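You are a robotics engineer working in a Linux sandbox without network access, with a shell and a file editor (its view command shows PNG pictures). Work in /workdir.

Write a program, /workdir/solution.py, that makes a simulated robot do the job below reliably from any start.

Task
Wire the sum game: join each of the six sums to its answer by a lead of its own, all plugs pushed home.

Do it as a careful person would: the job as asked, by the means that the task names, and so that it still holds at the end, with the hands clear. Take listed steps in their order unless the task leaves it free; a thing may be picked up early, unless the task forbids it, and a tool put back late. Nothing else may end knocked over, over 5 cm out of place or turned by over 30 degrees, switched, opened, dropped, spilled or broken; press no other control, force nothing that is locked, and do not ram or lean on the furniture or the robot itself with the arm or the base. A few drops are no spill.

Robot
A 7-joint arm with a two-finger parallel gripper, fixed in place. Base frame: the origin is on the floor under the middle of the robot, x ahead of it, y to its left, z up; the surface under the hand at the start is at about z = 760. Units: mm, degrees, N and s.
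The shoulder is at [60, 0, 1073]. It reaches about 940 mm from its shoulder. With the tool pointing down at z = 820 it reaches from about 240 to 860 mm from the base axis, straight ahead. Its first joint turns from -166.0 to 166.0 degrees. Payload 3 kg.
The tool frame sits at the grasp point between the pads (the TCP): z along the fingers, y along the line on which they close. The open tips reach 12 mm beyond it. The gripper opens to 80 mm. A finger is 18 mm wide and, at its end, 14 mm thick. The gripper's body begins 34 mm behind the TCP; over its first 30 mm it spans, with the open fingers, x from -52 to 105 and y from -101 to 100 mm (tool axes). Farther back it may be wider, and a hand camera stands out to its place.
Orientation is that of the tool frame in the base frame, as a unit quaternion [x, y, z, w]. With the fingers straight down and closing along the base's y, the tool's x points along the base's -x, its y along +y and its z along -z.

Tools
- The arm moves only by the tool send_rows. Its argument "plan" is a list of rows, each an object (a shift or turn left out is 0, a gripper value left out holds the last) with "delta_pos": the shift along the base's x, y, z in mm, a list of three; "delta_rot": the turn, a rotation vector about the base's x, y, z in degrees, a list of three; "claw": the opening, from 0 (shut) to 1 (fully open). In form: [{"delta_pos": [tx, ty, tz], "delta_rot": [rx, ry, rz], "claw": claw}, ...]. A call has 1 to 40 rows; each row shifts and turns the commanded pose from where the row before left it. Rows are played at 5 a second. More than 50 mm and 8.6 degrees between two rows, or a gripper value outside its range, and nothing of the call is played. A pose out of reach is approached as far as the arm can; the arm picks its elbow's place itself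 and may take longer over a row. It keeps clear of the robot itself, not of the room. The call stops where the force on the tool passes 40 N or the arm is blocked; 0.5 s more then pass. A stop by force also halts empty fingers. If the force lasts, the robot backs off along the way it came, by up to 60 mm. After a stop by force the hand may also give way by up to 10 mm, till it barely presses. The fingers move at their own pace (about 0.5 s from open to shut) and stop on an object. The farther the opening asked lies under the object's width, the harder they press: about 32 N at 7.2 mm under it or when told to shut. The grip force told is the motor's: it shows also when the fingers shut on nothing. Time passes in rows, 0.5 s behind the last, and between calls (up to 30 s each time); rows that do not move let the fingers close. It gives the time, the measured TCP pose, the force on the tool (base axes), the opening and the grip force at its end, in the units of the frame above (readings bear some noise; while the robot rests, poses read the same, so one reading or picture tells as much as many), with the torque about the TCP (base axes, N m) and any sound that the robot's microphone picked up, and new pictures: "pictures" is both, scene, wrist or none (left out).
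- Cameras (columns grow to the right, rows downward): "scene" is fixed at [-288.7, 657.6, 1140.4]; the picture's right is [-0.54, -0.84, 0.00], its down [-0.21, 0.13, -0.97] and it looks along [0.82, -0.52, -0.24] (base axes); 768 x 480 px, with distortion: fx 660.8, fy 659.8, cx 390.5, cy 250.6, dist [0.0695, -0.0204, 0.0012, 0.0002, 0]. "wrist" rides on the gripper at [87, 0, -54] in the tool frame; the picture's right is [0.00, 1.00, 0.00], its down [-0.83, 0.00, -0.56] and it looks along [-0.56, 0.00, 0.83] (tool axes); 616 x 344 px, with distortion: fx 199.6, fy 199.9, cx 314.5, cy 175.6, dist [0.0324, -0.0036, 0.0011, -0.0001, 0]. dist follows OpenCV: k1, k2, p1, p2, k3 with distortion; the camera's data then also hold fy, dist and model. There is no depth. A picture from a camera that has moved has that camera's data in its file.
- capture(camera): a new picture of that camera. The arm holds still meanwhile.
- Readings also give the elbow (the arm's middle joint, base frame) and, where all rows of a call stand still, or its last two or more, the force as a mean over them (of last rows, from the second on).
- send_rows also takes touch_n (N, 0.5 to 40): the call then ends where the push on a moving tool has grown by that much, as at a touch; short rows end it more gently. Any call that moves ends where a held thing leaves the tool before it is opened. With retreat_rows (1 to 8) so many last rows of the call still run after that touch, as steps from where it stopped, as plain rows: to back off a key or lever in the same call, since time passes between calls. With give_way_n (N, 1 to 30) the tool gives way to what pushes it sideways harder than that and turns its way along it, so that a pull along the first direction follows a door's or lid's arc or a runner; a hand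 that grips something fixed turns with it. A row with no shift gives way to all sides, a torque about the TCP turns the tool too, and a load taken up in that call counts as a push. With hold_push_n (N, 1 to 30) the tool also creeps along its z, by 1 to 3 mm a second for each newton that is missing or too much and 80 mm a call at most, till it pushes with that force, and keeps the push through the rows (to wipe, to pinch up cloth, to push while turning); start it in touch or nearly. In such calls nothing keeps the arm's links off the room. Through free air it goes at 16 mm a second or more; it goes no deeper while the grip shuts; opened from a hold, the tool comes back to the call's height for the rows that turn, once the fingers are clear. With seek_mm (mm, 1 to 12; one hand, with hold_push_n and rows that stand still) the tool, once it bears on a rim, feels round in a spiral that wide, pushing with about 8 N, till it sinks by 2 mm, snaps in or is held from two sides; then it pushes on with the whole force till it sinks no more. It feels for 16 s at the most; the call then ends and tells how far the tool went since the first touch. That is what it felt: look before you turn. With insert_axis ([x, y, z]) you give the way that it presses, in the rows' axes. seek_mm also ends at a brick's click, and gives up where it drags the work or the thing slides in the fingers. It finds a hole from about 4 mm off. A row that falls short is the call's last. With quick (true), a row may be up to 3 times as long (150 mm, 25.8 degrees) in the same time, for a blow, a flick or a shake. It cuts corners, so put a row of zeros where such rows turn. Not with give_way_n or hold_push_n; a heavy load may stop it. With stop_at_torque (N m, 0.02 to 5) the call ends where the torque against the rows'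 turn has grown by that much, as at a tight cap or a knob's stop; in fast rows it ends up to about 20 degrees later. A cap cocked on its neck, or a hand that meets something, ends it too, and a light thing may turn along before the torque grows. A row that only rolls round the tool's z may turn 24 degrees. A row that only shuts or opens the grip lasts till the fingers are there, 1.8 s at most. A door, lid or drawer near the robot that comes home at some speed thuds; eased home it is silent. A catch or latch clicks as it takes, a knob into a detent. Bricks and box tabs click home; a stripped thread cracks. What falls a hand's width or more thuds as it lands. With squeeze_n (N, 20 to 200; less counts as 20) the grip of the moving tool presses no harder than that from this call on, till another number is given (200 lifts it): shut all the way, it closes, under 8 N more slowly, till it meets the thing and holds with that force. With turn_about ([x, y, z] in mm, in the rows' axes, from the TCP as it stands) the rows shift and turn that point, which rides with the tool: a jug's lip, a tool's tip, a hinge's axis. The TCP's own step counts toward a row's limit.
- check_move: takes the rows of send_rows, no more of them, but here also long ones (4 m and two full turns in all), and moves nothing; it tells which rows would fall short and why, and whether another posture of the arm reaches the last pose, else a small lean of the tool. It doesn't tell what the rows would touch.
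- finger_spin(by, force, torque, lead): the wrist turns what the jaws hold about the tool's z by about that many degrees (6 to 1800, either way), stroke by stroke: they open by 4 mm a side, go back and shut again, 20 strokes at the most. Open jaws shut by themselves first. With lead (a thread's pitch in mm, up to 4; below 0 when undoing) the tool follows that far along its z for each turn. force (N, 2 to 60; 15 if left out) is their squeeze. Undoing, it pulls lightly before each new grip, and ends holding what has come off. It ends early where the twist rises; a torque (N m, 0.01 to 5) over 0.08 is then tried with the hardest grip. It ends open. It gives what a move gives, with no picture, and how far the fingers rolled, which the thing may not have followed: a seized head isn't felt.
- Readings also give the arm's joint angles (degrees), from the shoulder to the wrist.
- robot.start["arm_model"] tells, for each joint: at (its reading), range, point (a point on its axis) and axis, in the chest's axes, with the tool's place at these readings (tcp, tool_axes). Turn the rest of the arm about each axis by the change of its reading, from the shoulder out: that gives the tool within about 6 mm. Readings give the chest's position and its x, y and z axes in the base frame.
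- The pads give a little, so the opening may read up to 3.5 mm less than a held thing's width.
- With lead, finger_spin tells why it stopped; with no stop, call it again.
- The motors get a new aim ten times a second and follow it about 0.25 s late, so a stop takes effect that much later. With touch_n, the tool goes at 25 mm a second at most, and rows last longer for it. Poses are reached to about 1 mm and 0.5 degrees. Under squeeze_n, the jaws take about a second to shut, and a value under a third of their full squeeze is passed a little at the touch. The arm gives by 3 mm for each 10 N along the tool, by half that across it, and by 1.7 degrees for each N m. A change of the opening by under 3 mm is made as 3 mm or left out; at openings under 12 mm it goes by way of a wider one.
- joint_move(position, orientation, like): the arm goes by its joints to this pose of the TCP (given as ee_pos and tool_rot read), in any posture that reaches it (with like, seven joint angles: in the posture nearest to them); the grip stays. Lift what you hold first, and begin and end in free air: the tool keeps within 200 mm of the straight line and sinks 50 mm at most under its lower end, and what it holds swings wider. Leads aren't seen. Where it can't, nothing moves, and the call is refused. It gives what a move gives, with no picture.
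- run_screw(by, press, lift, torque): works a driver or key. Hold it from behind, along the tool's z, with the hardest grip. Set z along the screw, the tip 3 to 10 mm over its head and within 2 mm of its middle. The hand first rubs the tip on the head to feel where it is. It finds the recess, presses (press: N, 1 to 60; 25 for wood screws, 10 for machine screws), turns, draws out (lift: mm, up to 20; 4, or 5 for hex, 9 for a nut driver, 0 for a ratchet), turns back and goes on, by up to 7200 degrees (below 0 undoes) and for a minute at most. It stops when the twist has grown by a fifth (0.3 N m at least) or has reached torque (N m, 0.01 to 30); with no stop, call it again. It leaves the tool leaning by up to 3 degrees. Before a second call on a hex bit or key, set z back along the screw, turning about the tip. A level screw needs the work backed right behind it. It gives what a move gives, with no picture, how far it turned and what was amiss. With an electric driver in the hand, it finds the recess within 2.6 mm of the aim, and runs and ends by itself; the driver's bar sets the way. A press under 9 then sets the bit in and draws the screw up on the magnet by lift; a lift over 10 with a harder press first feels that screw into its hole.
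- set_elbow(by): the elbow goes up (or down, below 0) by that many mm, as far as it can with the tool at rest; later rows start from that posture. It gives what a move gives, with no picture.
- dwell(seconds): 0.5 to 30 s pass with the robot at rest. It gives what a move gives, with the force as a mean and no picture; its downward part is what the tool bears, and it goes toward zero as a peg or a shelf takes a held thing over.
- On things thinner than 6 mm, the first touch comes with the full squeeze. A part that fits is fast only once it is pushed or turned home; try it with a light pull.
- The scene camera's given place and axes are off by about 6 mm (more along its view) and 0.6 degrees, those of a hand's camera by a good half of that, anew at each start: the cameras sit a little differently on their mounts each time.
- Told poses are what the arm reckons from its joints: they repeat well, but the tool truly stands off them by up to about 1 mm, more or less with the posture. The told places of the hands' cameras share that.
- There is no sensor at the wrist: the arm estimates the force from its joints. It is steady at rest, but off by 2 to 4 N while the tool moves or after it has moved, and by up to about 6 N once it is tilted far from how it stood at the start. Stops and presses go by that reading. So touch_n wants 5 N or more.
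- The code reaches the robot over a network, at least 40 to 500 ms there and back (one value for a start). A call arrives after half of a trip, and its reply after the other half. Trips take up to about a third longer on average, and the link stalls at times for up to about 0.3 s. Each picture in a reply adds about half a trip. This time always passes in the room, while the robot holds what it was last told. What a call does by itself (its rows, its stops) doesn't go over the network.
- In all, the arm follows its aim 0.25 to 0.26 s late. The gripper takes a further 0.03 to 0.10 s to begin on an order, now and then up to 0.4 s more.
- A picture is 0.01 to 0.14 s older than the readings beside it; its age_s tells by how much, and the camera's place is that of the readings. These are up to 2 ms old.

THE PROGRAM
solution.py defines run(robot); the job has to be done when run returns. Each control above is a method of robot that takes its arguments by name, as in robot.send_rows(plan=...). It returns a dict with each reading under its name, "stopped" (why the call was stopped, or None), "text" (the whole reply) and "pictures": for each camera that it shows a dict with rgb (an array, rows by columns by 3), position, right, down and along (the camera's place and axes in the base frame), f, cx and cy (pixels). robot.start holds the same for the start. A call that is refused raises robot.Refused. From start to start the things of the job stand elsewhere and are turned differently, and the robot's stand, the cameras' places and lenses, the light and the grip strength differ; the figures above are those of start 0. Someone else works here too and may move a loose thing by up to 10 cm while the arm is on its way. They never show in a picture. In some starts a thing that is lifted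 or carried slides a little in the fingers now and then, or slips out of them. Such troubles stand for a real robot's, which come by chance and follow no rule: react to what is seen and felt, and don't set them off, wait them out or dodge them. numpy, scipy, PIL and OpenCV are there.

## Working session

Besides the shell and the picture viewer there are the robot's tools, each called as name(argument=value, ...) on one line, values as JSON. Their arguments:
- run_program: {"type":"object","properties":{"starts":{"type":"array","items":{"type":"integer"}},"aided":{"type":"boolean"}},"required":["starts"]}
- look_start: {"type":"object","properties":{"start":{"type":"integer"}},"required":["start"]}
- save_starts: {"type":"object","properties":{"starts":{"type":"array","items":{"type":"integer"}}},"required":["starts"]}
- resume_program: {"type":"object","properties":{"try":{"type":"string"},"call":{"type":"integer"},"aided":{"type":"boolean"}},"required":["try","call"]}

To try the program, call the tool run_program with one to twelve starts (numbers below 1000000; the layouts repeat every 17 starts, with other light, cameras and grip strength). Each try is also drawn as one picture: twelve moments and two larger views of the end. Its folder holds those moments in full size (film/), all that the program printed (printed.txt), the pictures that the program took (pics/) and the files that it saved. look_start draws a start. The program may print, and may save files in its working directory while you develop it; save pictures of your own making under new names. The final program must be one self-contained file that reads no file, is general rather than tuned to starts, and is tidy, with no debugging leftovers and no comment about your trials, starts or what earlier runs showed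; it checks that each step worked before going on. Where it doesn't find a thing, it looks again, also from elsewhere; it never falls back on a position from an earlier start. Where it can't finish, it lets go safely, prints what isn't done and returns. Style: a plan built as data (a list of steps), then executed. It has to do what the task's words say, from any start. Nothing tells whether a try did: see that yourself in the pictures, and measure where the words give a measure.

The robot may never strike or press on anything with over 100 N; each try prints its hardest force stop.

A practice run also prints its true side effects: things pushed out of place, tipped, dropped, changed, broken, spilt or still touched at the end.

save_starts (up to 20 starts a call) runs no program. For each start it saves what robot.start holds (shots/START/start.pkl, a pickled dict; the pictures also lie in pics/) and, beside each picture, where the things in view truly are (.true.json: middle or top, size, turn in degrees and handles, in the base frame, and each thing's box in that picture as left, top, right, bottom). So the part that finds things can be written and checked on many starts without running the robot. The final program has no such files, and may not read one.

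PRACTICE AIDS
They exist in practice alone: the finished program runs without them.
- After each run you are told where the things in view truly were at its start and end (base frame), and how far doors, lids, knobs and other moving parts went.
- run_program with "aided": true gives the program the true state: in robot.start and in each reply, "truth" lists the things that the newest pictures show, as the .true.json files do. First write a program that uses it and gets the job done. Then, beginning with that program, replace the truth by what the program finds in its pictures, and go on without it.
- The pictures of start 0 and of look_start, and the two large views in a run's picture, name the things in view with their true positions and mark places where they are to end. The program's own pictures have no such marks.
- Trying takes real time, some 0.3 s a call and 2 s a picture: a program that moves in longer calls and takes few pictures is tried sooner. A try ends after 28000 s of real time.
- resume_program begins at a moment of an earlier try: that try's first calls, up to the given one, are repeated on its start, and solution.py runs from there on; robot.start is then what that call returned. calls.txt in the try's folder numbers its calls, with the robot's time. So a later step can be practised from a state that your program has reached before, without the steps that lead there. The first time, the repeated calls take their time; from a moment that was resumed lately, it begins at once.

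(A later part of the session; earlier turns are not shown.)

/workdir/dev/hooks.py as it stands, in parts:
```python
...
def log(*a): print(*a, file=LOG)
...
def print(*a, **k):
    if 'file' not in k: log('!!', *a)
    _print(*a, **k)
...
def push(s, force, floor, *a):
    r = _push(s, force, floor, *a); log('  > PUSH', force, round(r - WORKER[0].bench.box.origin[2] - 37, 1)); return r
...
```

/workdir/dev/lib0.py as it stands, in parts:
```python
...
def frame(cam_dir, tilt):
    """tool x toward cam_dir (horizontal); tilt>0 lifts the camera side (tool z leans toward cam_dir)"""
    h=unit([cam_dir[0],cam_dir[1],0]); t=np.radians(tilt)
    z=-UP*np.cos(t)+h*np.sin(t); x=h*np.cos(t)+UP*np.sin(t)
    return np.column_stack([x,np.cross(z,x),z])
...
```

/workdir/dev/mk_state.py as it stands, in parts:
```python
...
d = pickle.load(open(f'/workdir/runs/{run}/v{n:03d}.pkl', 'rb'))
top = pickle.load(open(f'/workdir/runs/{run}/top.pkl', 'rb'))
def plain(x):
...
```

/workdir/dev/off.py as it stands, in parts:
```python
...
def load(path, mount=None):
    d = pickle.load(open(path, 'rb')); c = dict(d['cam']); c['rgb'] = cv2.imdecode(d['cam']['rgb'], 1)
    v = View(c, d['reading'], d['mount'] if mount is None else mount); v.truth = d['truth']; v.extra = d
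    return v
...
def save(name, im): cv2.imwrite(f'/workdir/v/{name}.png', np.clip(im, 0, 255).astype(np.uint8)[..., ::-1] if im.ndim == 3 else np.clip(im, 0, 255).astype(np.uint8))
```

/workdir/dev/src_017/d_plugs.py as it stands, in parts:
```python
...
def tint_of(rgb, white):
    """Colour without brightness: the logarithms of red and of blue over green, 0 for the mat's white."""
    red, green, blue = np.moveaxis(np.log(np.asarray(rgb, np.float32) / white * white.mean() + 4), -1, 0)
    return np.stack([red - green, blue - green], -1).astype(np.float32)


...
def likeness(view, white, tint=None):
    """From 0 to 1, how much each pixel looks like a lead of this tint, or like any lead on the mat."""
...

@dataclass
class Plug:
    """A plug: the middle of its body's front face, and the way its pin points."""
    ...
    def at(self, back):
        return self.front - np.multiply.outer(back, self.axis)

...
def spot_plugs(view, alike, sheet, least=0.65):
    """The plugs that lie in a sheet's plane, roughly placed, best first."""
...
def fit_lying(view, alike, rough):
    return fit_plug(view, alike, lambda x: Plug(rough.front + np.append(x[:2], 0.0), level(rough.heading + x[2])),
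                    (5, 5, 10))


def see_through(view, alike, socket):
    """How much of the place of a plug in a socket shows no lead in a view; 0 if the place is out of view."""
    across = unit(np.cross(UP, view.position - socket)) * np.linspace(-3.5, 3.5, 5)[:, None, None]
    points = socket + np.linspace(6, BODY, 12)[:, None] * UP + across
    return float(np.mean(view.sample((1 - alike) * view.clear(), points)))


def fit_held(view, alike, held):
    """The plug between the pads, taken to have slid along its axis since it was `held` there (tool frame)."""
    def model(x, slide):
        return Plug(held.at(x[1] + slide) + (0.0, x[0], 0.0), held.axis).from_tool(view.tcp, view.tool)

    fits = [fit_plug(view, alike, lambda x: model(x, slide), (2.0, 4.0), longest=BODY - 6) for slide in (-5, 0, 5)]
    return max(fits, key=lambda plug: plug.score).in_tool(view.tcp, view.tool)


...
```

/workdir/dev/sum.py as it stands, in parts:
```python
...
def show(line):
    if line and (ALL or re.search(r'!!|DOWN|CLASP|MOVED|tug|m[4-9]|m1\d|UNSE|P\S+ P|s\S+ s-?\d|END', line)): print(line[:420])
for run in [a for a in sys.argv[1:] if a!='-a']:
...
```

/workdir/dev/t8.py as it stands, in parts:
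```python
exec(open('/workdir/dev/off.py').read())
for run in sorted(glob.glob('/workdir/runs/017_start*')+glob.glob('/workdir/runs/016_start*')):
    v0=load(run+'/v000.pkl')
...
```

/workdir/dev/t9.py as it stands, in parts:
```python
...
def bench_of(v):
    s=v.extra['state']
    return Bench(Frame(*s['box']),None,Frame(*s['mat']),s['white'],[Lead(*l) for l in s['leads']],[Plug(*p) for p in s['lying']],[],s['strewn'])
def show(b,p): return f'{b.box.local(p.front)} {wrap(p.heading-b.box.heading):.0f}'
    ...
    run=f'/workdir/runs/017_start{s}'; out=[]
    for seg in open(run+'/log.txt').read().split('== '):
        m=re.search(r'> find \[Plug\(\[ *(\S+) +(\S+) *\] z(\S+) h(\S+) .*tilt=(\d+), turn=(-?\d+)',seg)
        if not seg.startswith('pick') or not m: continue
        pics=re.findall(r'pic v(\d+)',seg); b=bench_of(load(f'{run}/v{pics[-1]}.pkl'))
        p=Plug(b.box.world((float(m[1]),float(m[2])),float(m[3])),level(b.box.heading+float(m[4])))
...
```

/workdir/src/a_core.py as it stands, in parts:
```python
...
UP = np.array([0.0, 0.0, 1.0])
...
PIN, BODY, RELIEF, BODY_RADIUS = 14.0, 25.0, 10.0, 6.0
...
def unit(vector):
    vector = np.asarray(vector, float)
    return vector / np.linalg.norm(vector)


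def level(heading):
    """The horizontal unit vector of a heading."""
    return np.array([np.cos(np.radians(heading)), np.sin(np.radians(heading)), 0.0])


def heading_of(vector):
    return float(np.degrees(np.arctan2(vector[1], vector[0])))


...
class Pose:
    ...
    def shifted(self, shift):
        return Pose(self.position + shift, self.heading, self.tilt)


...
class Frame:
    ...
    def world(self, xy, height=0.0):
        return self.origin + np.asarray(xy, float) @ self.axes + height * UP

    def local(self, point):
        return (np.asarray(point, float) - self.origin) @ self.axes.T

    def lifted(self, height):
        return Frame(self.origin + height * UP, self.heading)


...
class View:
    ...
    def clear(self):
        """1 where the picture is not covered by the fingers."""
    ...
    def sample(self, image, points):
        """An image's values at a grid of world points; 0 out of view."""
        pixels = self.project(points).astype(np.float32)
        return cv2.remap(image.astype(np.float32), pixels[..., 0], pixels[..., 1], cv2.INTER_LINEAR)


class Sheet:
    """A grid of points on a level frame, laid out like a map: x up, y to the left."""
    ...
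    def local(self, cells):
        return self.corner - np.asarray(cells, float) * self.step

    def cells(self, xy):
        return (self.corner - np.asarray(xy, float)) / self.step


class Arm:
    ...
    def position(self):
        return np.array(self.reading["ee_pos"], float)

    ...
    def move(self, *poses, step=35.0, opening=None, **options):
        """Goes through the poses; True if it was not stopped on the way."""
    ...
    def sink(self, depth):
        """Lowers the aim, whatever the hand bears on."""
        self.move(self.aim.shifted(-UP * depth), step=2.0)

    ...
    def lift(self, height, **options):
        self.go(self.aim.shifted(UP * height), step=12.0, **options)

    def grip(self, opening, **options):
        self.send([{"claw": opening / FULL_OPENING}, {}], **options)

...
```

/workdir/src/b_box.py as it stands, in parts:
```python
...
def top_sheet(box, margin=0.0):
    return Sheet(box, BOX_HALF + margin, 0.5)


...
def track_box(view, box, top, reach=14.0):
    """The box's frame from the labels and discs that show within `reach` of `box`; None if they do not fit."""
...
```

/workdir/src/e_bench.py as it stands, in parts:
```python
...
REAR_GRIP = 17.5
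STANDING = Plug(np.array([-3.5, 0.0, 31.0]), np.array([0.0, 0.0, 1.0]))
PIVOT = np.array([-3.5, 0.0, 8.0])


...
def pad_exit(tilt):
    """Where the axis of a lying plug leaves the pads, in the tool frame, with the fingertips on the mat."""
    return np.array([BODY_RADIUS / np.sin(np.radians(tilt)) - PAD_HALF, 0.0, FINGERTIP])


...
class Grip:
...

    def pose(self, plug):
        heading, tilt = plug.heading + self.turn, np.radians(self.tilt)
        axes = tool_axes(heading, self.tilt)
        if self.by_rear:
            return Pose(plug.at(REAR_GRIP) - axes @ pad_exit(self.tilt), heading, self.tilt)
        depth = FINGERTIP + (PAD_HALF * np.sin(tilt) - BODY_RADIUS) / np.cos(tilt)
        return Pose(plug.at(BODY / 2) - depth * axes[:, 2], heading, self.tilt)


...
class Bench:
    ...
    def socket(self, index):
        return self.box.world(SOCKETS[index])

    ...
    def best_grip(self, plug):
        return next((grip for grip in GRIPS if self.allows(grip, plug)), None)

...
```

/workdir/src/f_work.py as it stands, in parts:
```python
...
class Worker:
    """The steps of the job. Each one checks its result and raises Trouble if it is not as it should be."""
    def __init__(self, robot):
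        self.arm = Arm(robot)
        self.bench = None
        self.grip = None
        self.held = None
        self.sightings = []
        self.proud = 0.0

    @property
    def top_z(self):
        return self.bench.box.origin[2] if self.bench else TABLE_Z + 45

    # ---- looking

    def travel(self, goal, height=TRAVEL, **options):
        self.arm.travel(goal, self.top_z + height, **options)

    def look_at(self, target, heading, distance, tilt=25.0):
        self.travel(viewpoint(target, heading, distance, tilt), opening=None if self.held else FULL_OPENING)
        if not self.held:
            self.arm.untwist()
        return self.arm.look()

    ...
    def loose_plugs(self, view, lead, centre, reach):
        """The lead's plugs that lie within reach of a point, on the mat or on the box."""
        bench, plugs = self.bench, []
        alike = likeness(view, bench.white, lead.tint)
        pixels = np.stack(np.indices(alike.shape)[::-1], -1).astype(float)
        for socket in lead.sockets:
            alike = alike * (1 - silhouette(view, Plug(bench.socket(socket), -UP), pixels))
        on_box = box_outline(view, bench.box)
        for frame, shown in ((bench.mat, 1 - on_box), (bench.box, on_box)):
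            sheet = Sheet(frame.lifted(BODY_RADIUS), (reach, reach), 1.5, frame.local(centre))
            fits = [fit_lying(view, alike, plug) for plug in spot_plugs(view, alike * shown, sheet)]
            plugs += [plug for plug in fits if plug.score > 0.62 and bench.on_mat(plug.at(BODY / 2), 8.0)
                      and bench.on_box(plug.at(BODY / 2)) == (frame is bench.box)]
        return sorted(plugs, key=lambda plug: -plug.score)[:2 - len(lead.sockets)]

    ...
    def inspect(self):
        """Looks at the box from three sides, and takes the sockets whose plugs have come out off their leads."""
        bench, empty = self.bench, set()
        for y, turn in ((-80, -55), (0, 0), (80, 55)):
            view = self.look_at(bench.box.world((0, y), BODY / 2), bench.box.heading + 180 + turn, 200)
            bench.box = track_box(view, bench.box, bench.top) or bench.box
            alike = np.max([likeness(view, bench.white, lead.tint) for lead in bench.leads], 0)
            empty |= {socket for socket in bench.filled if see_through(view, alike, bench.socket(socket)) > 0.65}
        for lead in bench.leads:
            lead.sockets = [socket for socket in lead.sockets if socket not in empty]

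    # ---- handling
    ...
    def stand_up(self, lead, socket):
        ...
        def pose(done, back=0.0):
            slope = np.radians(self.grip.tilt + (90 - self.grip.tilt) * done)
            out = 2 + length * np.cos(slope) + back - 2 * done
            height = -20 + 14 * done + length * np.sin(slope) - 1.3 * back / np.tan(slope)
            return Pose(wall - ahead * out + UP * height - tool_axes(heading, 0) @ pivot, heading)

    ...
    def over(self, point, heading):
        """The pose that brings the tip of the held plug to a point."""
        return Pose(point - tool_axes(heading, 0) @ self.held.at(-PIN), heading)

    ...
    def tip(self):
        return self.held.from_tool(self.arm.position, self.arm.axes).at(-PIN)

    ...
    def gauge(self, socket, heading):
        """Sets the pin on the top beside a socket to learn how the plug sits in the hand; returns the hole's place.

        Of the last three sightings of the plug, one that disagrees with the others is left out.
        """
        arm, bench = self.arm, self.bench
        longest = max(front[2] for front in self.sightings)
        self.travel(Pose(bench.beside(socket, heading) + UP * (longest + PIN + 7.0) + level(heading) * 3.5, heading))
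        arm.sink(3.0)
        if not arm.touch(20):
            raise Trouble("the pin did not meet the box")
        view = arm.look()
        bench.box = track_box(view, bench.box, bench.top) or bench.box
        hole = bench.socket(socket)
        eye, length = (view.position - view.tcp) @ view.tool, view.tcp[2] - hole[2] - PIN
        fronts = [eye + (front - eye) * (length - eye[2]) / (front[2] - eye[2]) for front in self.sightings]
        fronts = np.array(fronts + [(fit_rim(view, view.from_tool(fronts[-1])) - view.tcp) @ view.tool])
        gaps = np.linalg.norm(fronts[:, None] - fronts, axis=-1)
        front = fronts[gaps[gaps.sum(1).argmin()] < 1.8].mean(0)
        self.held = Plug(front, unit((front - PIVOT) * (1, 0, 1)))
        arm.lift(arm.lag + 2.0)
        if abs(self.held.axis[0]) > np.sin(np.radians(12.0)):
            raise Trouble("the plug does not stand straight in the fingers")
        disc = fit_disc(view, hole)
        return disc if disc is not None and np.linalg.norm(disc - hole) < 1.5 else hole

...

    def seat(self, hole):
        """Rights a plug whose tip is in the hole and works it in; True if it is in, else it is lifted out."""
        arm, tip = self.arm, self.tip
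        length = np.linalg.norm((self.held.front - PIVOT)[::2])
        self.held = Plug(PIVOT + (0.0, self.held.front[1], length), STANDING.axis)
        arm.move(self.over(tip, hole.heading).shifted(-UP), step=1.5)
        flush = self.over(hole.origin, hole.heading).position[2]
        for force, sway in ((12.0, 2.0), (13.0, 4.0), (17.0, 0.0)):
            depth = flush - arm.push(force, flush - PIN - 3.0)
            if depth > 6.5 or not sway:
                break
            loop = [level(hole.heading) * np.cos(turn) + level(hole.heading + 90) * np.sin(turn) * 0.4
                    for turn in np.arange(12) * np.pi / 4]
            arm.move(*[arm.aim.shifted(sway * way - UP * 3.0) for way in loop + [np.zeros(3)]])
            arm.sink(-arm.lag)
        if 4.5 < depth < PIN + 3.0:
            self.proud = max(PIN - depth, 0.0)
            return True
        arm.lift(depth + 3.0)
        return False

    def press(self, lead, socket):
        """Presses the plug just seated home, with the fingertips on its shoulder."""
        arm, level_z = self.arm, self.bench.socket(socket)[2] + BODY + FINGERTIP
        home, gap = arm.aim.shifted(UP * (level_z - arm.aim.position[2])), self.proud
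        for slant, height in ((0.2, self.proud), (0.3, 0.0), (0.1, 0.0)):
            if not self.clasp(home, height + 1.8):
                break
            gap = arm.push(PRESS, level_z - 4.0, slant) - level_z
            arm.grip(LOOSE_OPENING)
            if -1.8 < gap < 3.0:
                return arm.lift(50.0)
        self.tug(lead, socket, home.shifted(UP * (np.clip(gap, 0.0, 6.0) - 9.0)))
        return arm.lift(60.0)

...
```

View /workdir/v/a.png

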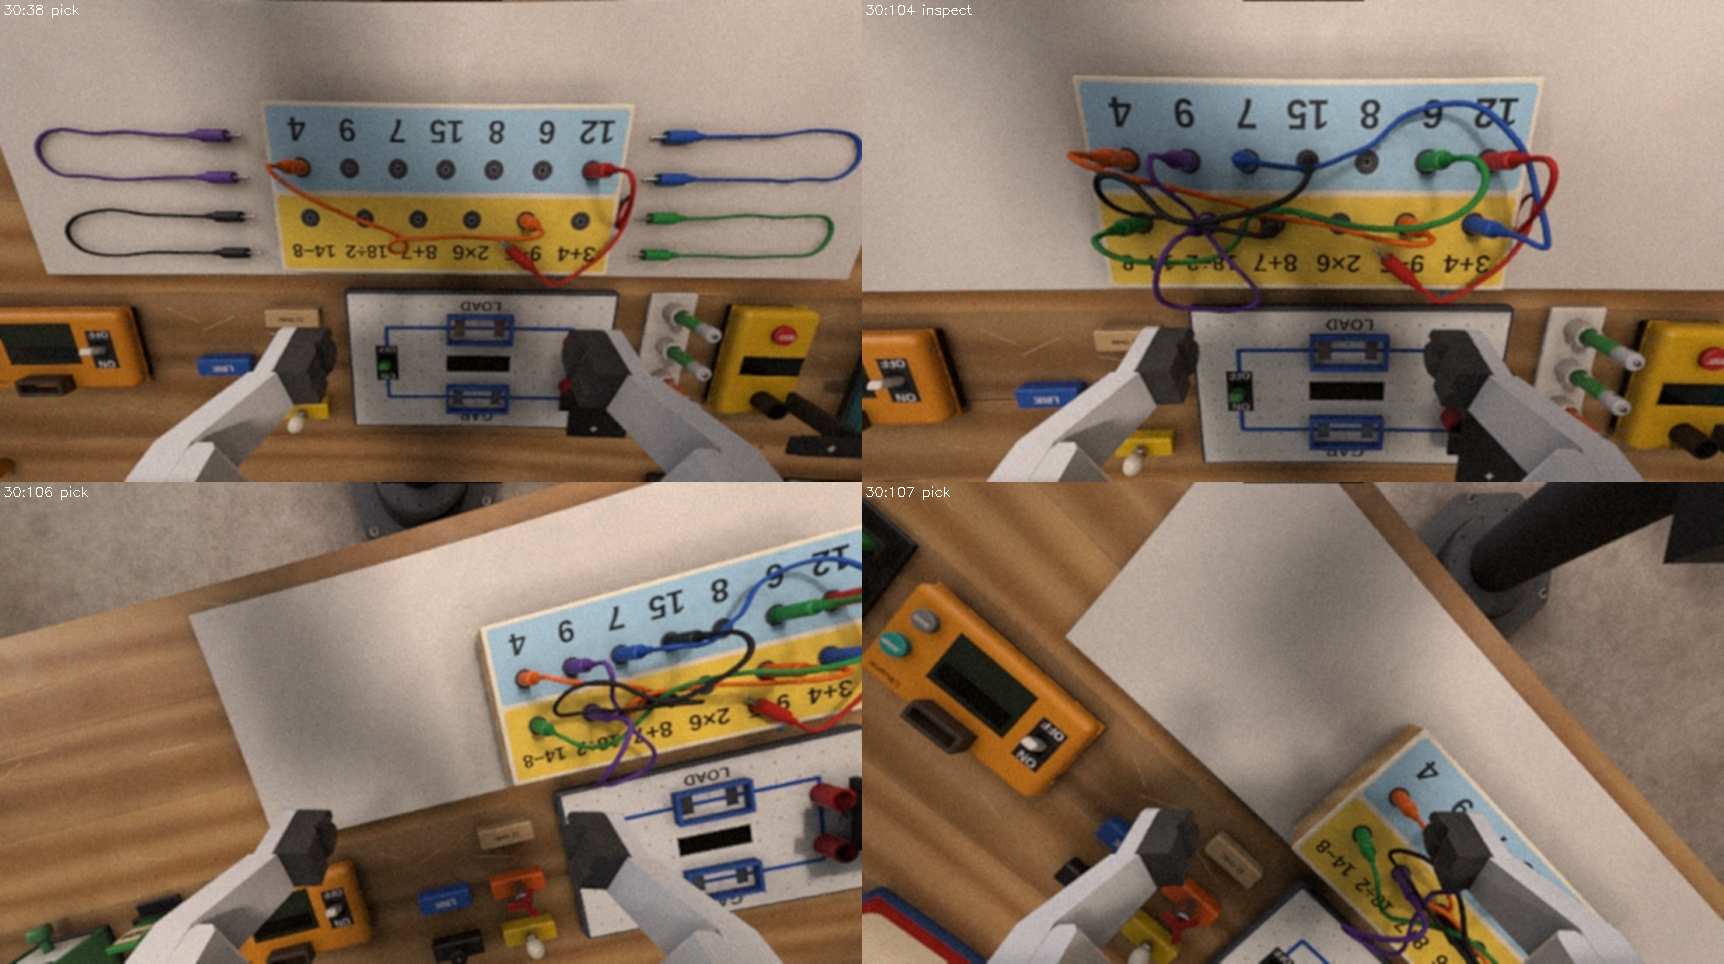

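```bash
cd /workdir && cat > dev/g3.py <<'EOF'
__name__='x'
exec(open('/workdir/dev/t9.py').read())
T=[]
for n,k,box in ((38,3,(300,60,480,220)),(104,0,(300,60,480,220)),(104,3,(300,70,480,230))):
    v=load(f'/workdir/runs/022_start30/v{n:03d}.pkl'); b=bench_of(v); lead=b.leads[k]
    a=likeness(v,b.white,lead.tint); x0,y0,x1,y1=box
    print(n,k,lead.tint,[ (show(b,p),round(p.score,2)) for p in spot_plugs(v,a,Sheet(b.box.lifted(6),(80,160),1.5),0.45)],[(show(b,q),round(q.score,2),b.best_grip(q)) for q in (fit_lying(v,a,p) for p in spot_plugs(v,a,Sheet(b.box.lifted(6),(80,160),1.5),0.45))])
    T.append(np.vstack([cv2.resize(im[y0:y1,x0:x1].astype(np.float32),None,fx=3,fy=3,interpolation=cv2.INTER_NEAREST) for im in (v.rgb*1.4,np.dstack([a*255]*3))]))
    print('yellow',tint_of(v.sample(v.rgb,b.box.world([[(40,0),(36,-100),(10,50)]]))[0],b.white).tolist())
save('a',np.hstack(T))
EOF
python3 dev/g3.py
```

```text
38 3 [ 1.01 -0.04] [('[ 30.5 160.5] 0', 0.92), ('[-24.67 118.19] -100', 0.89), ('[48.97 60.92] -130', 0.81), ('[79.5 91. ] -90', 0.57)] [('[ 29.31 152.75] -12', 0.52, Grip(tilt=45, turn=-24)), ('[-22.33 120.18] -94', 0.62, Grip(tilt=35, turn=0)), ('[48.86 60.72] -132', 0.55, Grip(tilt=15, turn=-12)), ('[80.03 91.35] -78', 0.41, None)]
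yellow [[0.5122509002685547, -1.4611856937408447], [0.11260700225830078, -0.9226796627044678], [0.13177251815795898, -0.9092891216278076]]
104 0 [ 0.67 -0.62] [('[ -22.5 -119.5] 90', 1.07), ('[  79.5 -122.5] 90', 0.51), ('[ 84.33 122.75] -30', 0.47)] [('[ -21.96 -121.85] 91', 0.71, Grip(tilt=45, turn=0)), ('[  81.67 -122.39] 90', 0.53, None), ('[ 82.29 123.06] -32', 0.38, None)]
yellow [[0.16853094100952148, -0.9965968132019043], [0.3639504909515381, 0.6914331912994385], [0.12926673889160156, -0.8361430168151855]]
104 3 [ 1.01 -0.04] [('[-22.5 121. ] -90', 1.01), ('[48.97 60.92] -130', 0.88), ('[  4.75 164.78] 160', 0.64), ('[ 73.72 125.75] 110', 0.55)] [('[-22.29 122.57] -89', 0.66, Grip(tilt=45, turn=0)), ('[49.92 61.94] -131', 0.58, Grip(tilt=0, turn=0)), ('[  6.83 157.79] 170', 0.31, None), ('[ 74.53 125.2 ] 100', 0.38, None)]
yellow [[0.16853094100952148, -0.9965968132019043], [0.3639504909515381, 0.6914331912994385], [0.12926673889160156, -0.8361430168151855]]
```

View /workdir/v/a.png

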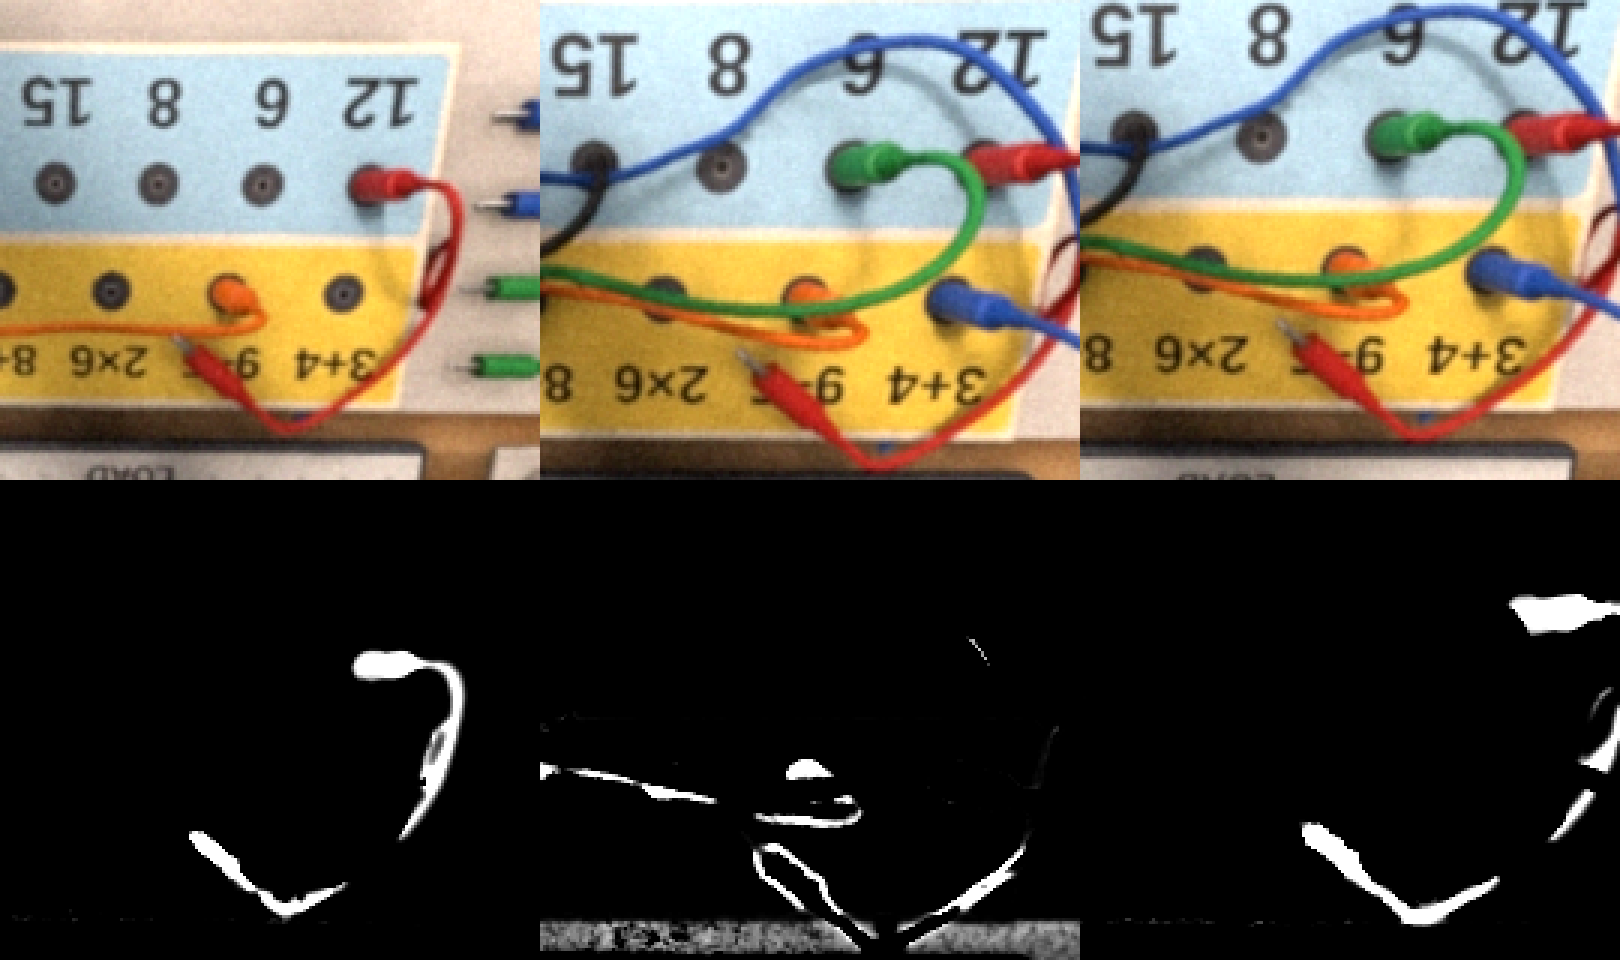

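```bash
cd /workdir && python3 - <<'EOF'
def edit(p, pairs):
    s=open(p).read()
    for a,b in pairs:
        assert s.count(a)==1,(a,s.count(a)); s=s.replace(a,b)
    open(p,'w').write(s)
s=open('src/d_plugs.py').read()
i=s.index('def see_through'); j=s.index('def fit_held')
s=s[:i]+'''def see_through(views, alikes, socket):
    """How much of the place of a plug in a socket shows no lead, over all the views that show that place."""
    bare, shown = 0.0, 1.0
    for view, alike in zip(views, alikes):
        across = unit(np.cross(UP, view.position - socket)) * np.linspace(-3.5, 3.5, 5)[:, None, None]
        points = socket + np.linspace(6, BODY, 12)[:, None] * UP + across
        bare += view.sample((1 - alike) * view.clear(), points).sum()
        shown += view.sample(view.clear(), points).sum()
    return float(bare / shown)


'''+s[j:]
s=s.replace('''@dataclass
class Plug:''','''def widened(alike):
    """Solid patches grown by a pixel: against a coloured ground their edges take on another tint."""
    cross = cv2.getStructuringElement(cv2.MORPH_CROSS, (3, 3))
    return np.maximum(alike, cv2.dilate(cv2.erode(alike, cross), cross, iterations=2))


@dataclass
class Plug:''')
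open('src/d_plugs.py','w').write(s)
edit('src/f_work.py',[
('''        for frame, shown in ((bench.mat, 1 - on_box), (bench.box, on_box)):
            sheet = Sheet(frame.lifted(BODY_RADIUS), (reach, reach), 1.5, frame.local(centre))
            fits = [fit_lying(view, alike, plug) for plug in spot_plugs(view, alike * shown, sheet)]
''','''        for frame, mask, shown in ((bench.mat, alike, 1 - on_box), (bench.box, widened(alike), on_box)):
            sheet = Sheet(frame.lifted(BODY_RADIUS), (reach, reach), 1.5, frame.local(centre))
            fits = [fit_lying(view, mask, plug) for plug in spot_plugs(view, mask * shown, sheet)]
'''),
('''        bench, empty = self.bench, set()
        for y, turn in ((-80, -55), (0, 0), (80, 55)):
            view = self.look_at(bench.box.world((0, y), BODY / 2), bench.box.heading + 180 + turn, 200)
            bench.box = track_box(view, bench.box, bench.top) or bench.box
            alike = np.max([likeness(view, bench.white, lead.tint) for lead in bench.leads], 0)
            empty |= {socket for socket in bench.filled if see_through(view, alike, bench.socket(socket)) > 0.65}
        for lead in bench.leads:
            lead.sockets = [socket for socket in lead.sockets if socket not in empty]
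''','''        bench, views = self.bench, []
        for y, turn in ((-80, -55), (0, 0), (80, 55)):
            views.append(self.look_at(bench.box.world((0, y), BODY / 2), bench.box.heading + 180 + turn, 200))
            bench.box = track_box(views[-1], bench.box, bench.top) or bench.box
        alikes = [np.max([likeness(view, bench.white, lead.tint) for lead in bench.leads], 0) for view in views]
        for lead in bench.leads:
            lead.sockets = [socket for socket in lead.sockets if see_through(views, alikes, bench.socket(socket)) < 0.5]
'''),
])
EOF
cat > dev/g4.py <<'EOF'
__name__='x'
exec(open('/workdir/dev/t9.py').read())
for run in sorted(glob.glob('/workdir/runs/017_start*')+glob.glob('/workdir/runs/022_start*')):
    t=open(run+'/log.txt').read()
    if '== inspect' not in t: continue
    n=[int(x) for x in re.findall(r'pic v(\d+)',t[t.index('== inspect'):])[:3]]
    V=[load(f'{run}/v{k:03d}.pkl') for k in n]; b=bench_of(V[-1]); 
    A=[np.max([likeness(v,b.white,l.tint) for l in b.leads],0) for v in V]
    r=[see_through(V,A,b.socket(k)) for k in range(13)]
    print(run[-11:],'filled max %.2f'%max(r[k] for k in b.filled),'empty',{k:round(r[k],2) for k in range(13) if k not in b.filled})
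# loose plugs on the box
class W: pass
for n in (36,38,39,40,104):
    v=load(f'/workdir/runs/022_start30/v{n:03d}.pkl'); w=W(); w.bench=b=bench_of(v)
    for k,l in enumerate(b.leads):
        if n==104: l.sockets=l.sockets
        keep=l.sockets; 
        class L(list):
            def __len__(s): return 0
        l.sockets=L(keep)
        P=[p for p in Worker.loose_plugs(w,v,l,b.box.origin,200) if p.front[2]>b.box.origin[2]]
        if P: print(n,k,l.tint,[(show(b,p),round(p.score,2)) for p in P])
EOF
python3 dev/g4.py
```

```text
017_start20 filled max 0.23 empty {8: 0.26}
017_start21 filled max 0.31 empty {8: 0.33}
017_start22 filled max 0.22 empty {8: 0.3}
017_start23 filled max 0.24 empty {8: 0.27}
017_start24 filled max 0.30 empty {8: 0.28}
017_start25 filled max 0.99 empty {0: 0.39, 1: 0.69, 2: 0.99, 3: 0.99, 4: 0.99, 5: 0.99, 6: 0.99, 7: 0.99, 8: 0.99, 9: 0.99, 10: 0.99, 11: 0.99}
017_start26 filled max 0.24 empty {8: 0.26}
017_start27 filled max 0.01 empty {0: 0.74, 1: 0.63, 2: 0.4, 3: 0.26, 4: 0.51, 5: 0.61, 6: 0.68, 7: 0.48, 8: 0.38, 9: 0.4, 10: 0.36, 11: 0.58}
017_start28 filled max 0.16 empty {8: 0.27, 9: 0.36}
017_start29 filled max 0.28 empty {8: 0.33}
017_start30 filled max 0.17 empty {8: 0.15}
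017_start31 filled max 0.22 empty {8: 0.28}
022_start28 filled max 0.20 empty {8: 0.25}
022_start30 filled max 0.31 empty {2: 0.39, 8: 0.15}
36 3 [ 1.01 -0.04] [('[48.13 60.09] -133', 0.66)]
38 3 [ 1.01 -0.04] [('[48.61 60.76] -133', 0.68)]
39 1 [0.03 0.02] [('[-18.86  32.06] -51', 0.8)]
104 3 [ 1.01 -0.04] [('[49.38 61.82] -132', 0.7)]
```

```bash
cd /workdir && cat > dev/g5.py <<'EOF'
__name__='x'
exec(open('/workdir/dev/t9.py').read())
def cover(view,alike,socket,lo):
    across = unit(np.cross(UP, view.position - socket)) * np.linspace(-3.5, 3.5, 5)[:, None, None]
    points = socket + np.linspace(lo, BODY, 12)[:, None] * UP + across
    return view.sample(alike*view.clear(),points).sum(), view.sample(view.clear(),points).sum()
for lo in (6,12):
  pos={};neg={}
  for run in sorted(glob.glob('/workdir/runs/017_start*')+glob.glob('/workdir/runs/022_start*')):
    t=open(run+'/log.txt').read()
    if '== inspect' not in t or run.endswith(('25','27')): continue
    n=[int(x) for x in re.findall(r'pic v(\d+)',t[t.index('== inspect'):])[:3]]
    V=[load(f'{run}/v{k:03d}.pkl') for k in n]; b=bench_of(V[-1])
    for l in b.leads:
        A=[likeness(v,b.white,l.tint) for v in V]
        name='black' if np.linalg.norm(l.tint)<.3 else 'h%d'%(round(heading_of(l.tint)/20)*20)
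        for k in list(l.sockets)+[k for k in range(13) if k not in b.filled]:
            c=np.array([cover(v,a,b.socket(k),lo) for v,a in zip(V,A)])
            (pos if k in l.sockets else neg).setdefault(name,[]).append((c[:,0].sum()/(c[:,1].sum()+1),(c[:,0]/(c[:,1]+5)).max()))
  for k in sorted(pos): print(lo,k,'pos min',np.sort(pos[k],0)[:2].T.ravel(),'neg max',np.sort(neg[k],0)[-2:].T.ravel())
EOF
python3 dev/g5.py
```

```text
6 black pos min [0.14 0.25 0.25 0.29] neg max [0.84 0.85 0.91 0.91]
6 h-140 pos min [0.63 0.66 0.79 0.91] neg max [0.   0.2  0.   0.34]
6 h-40 pos min [0.53 0.54 0.81 0.82] neg max [0.   0.36 0.   0.4 ]
6 h0 pos min [0.06 0.19 0.17 0.37] neg max [0. 0. 0. 0.]
6 h120 pos min [0.43 0.45 0.58 0.68] neg max [0.03 0.13 0.06 0.32]
6 h60 pos min [0.49 0.49 0.65 0.75] neg max [0.   0.   0.01 0.01]
12 black pos min [0.11 0.22 0.25 0.25] neg max [0.78 0.8  0.91 0.91]
12 h-140 pos min [0.63 0.65 0.89 0.9 ] neg max [0.   0.14 0.   0.27]
12 h-40 pos min [0.5  0.51 0.77 0.77] neg max [0.   0.37 0.   0.44]
12 h0 pos min [0.09 0.22 0.24 0.41] neg max [0. 0. 0. 0.]
12 h120 pos min [0.5  0.56 0.81 0.89] neg max [0.02 0.15 0.03 0.36]
12 h60 pos min [0.49 0.49 0.66 0.75] neg max [0.   0.01 0.01 0.01]
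```

```bash
cd /workdir && python3 - <<'EOF'
s=open('src/d_plugs.py').read()
i=s.index('def see_through'); j=s.index('def fit_held')
s=s[:i]+'''def see_through(views, alikes, box, top, socket):
    """How much of the bare paper that a plug in a socket would hide is to be seen, over all the views."""
    paper = (ndimage.maximum_filter(top, 7) < 0.25).astype(np.float32)
    bare, shown = 0.0, 10.0
    for view, alike in zip(views, alikes):
        across = unit(np.cross(UP, view.position - socket)) * np.linspace(-3.5, 3.5, 5)[:, None, None]
        rays = socket + np.linspace(6, BODY, 12)[:, None] * UP + across - view.position
        behind = view.position + rays * (socket[2] - view.position[2]) / rays[..., 2:]
        weights = ndimage.map_coordinates(paper, np.moveaxis(top_sheet(box).cells(box.local(behind)), -1, 0), order=0)
        weights *= view.sample(view.clear(), behind)
        bare, shown = bare + np.sum(weights * view.sample(1 - alike, behind)), shown + weights.sum()
    return float(bare / shown)


'''+s[j:]
open('src/d_plugs.py','w').write(s)
EOF
cat > dev/g4.py <<'EOF'
__name__='x'
exec(open('/workdir/dev/t9.py').read())
for run in sorted(glob.glob('/workdir/runs/017_start*')+glob.glob('/workdir/runs/022_start*')):
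    t=open(run+'/log.txt').read()
    if '== inspect' not in t or run.endswith('25'): continue
    n=[int(x) for x in re.findall(r'pic v(\d+)',t[t.index('== inspect'):])[:3]]
    V=[load(f'{run}/v{k:03d}.pkl') for k in n]; b=bench_of(V[-1]); top=pickle.load(open(run+'/top.pkl','rb'))
    A=[np.max([likeness(v,b.white,l.tint) for l in b.leads],0) for v in V]
    r=[see_through(V,A,b.box,top,b.socket(k)) for k in range(13)]
    print(run[-11:],'filled max %.2f'%max(r[k] for k in b.filled),'empty',{k:round(r[k],2) for k in range(13) if k not in b.filled})
    if run.endswith('022_start28'): save('a',np.vstack([np.hstack([v.rgb,np.dstack([a*255]*3)])[20:250] for v,a in zip(V,A)]))
EOF
python3 dev/g4.py
```

```text
017_start20 filled max 0.21 empty {8: 0.74}
017_start21 filled max 0.32 empty {8: 0.74}
017_start22 filled max 0.21 empty {8: 0.72}
017_start23 filled max 0.25 empty {8: 0.72}
017_start24 filled max 0.24 empty {8: 0.74}
017_start26 filled max 0.23 empty {8: 0.72}
017_start27 filled max 0.01 empty {0: 0.74, 1: 0.75, 2: 0.7, 3: 0.17, 4: 0.84, 5: 0.89, 6: 0.75, 7: 0.55, 8: 0.72, 9: 0.5, 10: 0.79, 11: 0.86}
017_start28 filled max 0.15 empty {8: 0.73, 9: 0.48}
017_start29 filled max 0.28 empty {8: 0.73}
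017_start30 filled max 0.19 empty {8: 0.38}
017_start31 filled max 0.18 empty {8: 0.74}
022_start28 filled max 0.11 empty {8: 0.74}
022_start30 filled max 0.26 empty {2: 0.59, 8: 0.46}
```

View /workdir/v/a.png

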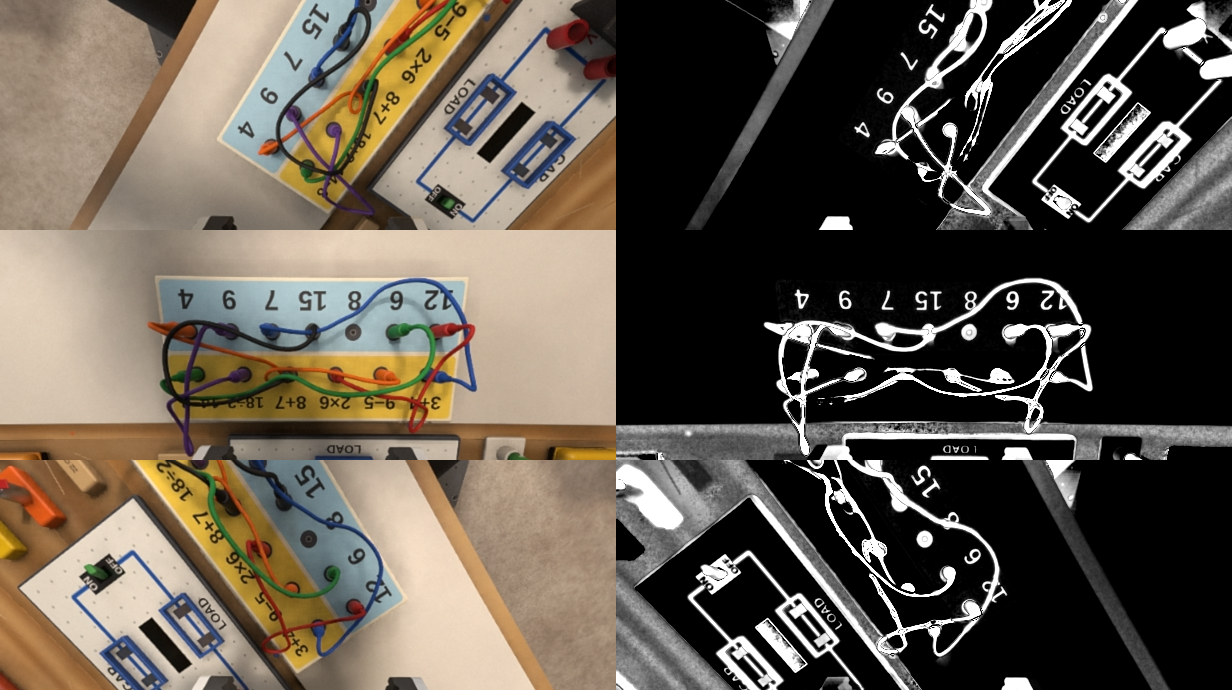

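```bash
cd /workdir && cat > dev/ed.py <<'EOF'
def edit(p, pairs):
    p='/workdir/src/'+p; s=open(p).read()
    for a,b in pairs:
        assert s.count(a)==1,(a,s.count(a)); s=s.replace(a,b)
    open(p,'w').write(s)
def between(p,a,b,new):
    p='/workdir/src/'+p; s=open(p).read(); i=s.index(a); j=s.index(b,i); open(p,'w').write(s[:i]+new+s[j:])
EOF
python3 - <<'EOF'
exec(open('/workdir/dev/ed.py').read())
edit('e_bench.py',[
('''STANDING = Plug(np.array([-3.5, 0.0, 31.0]), np.array([0.0, 0.0, 1.0]))
PIVOT = np.array([-3.5, 0.0, 8.0])
''','''STANDING = Plug(np.array([-2.6, 0.0, 31.0]), np.array([0.0, 0.0, 1.0]))
'''),
('''    def pose(self, plug):
        heading, tilt''','''    @property
    def pivot(self):
        """About where the plug turns between the pads, in the tool frame."""
        return pad_exit(self.tilt) - (2.2, 0.0, 4.0)

    def pose(self, plug):
        heading, tilt'''),
])
edit('f_work.py',[
('''        for y, turn in ((-80, -55), (0, 0), (80, 55)):
            views.append(self.look_at(bench.box.world((0, y), BODY / 2), bench.box.heading + 180 + turn, 200))
''','''        for y, turn in ((-60, -55), (0, 0), (60, 55)):
            views.append(self.look_at(bench.box.world((0, y), BODY / 2), bench.box.heading + 180 + turn, 220, 0))
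'''),
('''            lead.sockets = [socket for socket in lead.sockets if see_through(views, alikes, bench.socket(socket)) < 0.5]
''','''            lead.sockets = [socket for socket in lead.sockets
                            if see_through(views, alikes, bench.box, bench.top, bench.socket(socket)) < 0.55]
'''),
("+ back - 2 * done\n","+ back - 0.6 * done\n"),
('''        self.held = Plug(front, unit((front - PIVOT) * (1, 0, 1)))
''','''        lever = (front - self.grip.pivot) * (1, 0, 1)
        self.held = Plug(front, unit(lever - np.clip(lever * (1, 0, 0), -1.3, 1.3)))
'''),
('''        Of the last three sightings of the plug, one that disagrees with the others is left out.
''','''        Of the last three sightings of the plug, one that disagrees with the others is left out. A front that is a
        little off its usual place means that the plug is held off it; only what goes beyond that is a lean.
'''),
])
between('f_work.py','    def seat(','    def press(','''    def seat(self, hole):
        """Rights a plug whose tip is in the hole and works it in; True if it is in, else it is lifted out."""
        arm, length = self.arm, self.held.front[2] - self.grip.pivot[2]
        depth, middle = hole.origin[2] - self.tip[2], hole.world(hole.local(self.tip) * (0, 1))
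        self.held = Plug(self.held.at(length) + length * STANDING.axis, STANDING.axis)
        flush = self.over(middle, hole.heading)
        arm.move(flush.shifted(-UP * (depth + 1.0)), step=1.5)
        for sway in (2.0, 4.0, 0.0):
            depth = flush.position[2] - arm.push(12.0, flush.position[2] - PIN - 3.0)
            if depth > 6.5 or not sway:
                break
            loop = [level(hole.heading) * np.cos(turn) + level(hole.heading + 90) * np.sin(turn) * 0.4
                    for turn in np.arange(12) * np.pi / 4]
            arm.move(*[flush.shifted(sway * way - UP * (depth + 3.0)) for way in loop + [np.zeros(3)]])
            arm.sink(-arm.lag)
        if 6.2 < depth < PIN + 3.0:
            self.proud = max(PIN - depth, 0.0)
            return True
        arm.lift(depth + 3.0)
        return False

''')
EOF
grep -n PIVOT src/*.py; sed -i 's/!!|DOWN|CLASP/!![^!]|DOWN|CLASP/' dev/sum.py; sed -i "s/log(f\"!! JOINT #/log(f\"   JOINT #/" dev/hooks.py; dev/build.sh; for s in 28 30; do grep -o 'q\[[^]]*\]' runs/022_start$s/log.txt | tr -d 'q[],' | awk '{for(i=1;i<=7;i++){if(NR==1||$i<a[i])a[i]=$i; if(NR==1||$i>b[i])b[i]=$i}} END{for(i=1;i<=7;i++)printf "%d..%d ",a[i],b[i]; print ""}'; done; grep -h CLASP runs/022*/log.txt | awk '{printf "%s/%s/%s ",$4,$5,$6}'
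```

```text
1609 solution.py
9..73 -37..63 -13..47 63..149 -62..48 26..92 -83..108 
12..85 -7..67 -27..50 51..122 -53..69 30..99 -76..109 
1/6.0/6.8 1/8.0/6.7 1/5.3/6.8 1/6.8/6.7 1/1.3/6.7 1/6.1/6.7 1/7.8/6.3 1/7.2/6.5 1/8.0/6.5 1/6.8/6.5 1/7.4/6.5 1/4.6/6.5 1/1.8/6.6 1/5.0/6.6 1/8.3/6.4 4/-0.9/15.0 1/5.5/6.6 1/7.1/6.4 1/9.2/6.6 1/6.0/6.8 1/6.8/6.6 1/6.5/6.5 1/7.5/6.6 1/6.1/6.6 1/6.3/6.5 
```

```bash
cd /workdir && for s in 28 30; do awk '/^== (pick|insert|inspect|stand_up)/{printf " |%s", substr($2,1,3); n=0} /q\[/{match($0,/q\[[^]]*\]/); split(substr($0,RSTART+2,RLENGTH-3),q,", "); if(n++<2)printf " %d", q[3]}' runs/022_start$s/log.txt | cut -c1-900; echo; done; grep -c JOINT runs/022*/log.txt
```

```text
 1 0 |pic 2 -7 |sta -2 -6 |ins -6 -5 |pic -4 -1 |sta 1 -4 |ins 3 3 |pic 23 26 |sta 29 32 |ins 36 32 |pic 26 25 |sta 28 31 |ins 31 29 |pic 23 22 |sta 29 32 |ins 29 27 |pic 25 24 |sta 28 30 |ins 32 29 |pic 21 18 |sta 26 30 |ins 34 30 |pic 25 30 |sta 28 31 |ins 27 24 |pic 10 7 |sta 9 3 |ins 7 7 |pic 5 7 |sta 9 4 |ins 7 6 |pic 14 14 |sta 13 7 |ins 16 14 |pic 14 17 |sta 16 26 |ins 15 14 |ins 21 27

 0 3 |pic -10 -15 |sta -13 -20 |ins -20 -17 |pic -15 -10 |sta -11 -16 |ins -9 -8 |pic 8 11 |sta 15 21 |ins 22 20 |pic 14 14 |sta 16 21 |ins 20 19 |pic 12 10 |pic 15 11 |pic 19 16 |pic 20 17 |sta 24 28 |ins 25 24 |pic 21 24 |sta 25 30 |ins 32 28 |pic 20 17 |sta 23 27 |ins 31 28 |pic 22 29 |sta 26 30 |ins 29 27 |pic 11 11 |sta 8 1 |ins 7 6 |pic 8 9 |sta 10 3 |ins 5 4 |pic 14 16 |sta 13 5 |ins 9 8 |pic 13 16 |sta 14 23 |ins 10 9 |ins 18 23 |pic 20 23 |pic 26 27 |pic 28 29 |pic 30 31 |pic 34 32 |pic 36 34 |pic 38 36 |pic 40 38 |ins 36 38 |pic 40 41 |pic -4 -5 |pic -1 -3 |pic 0 -1 |pic 5 1 |pic 7 11 |sta 12 16 |ins 10 9 |pic 12 17 |sta 15 19 |ins 15 12 |ins -2 5

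runs/022_start28/log.txt:1
runs/022_start30/log.txt:2
```

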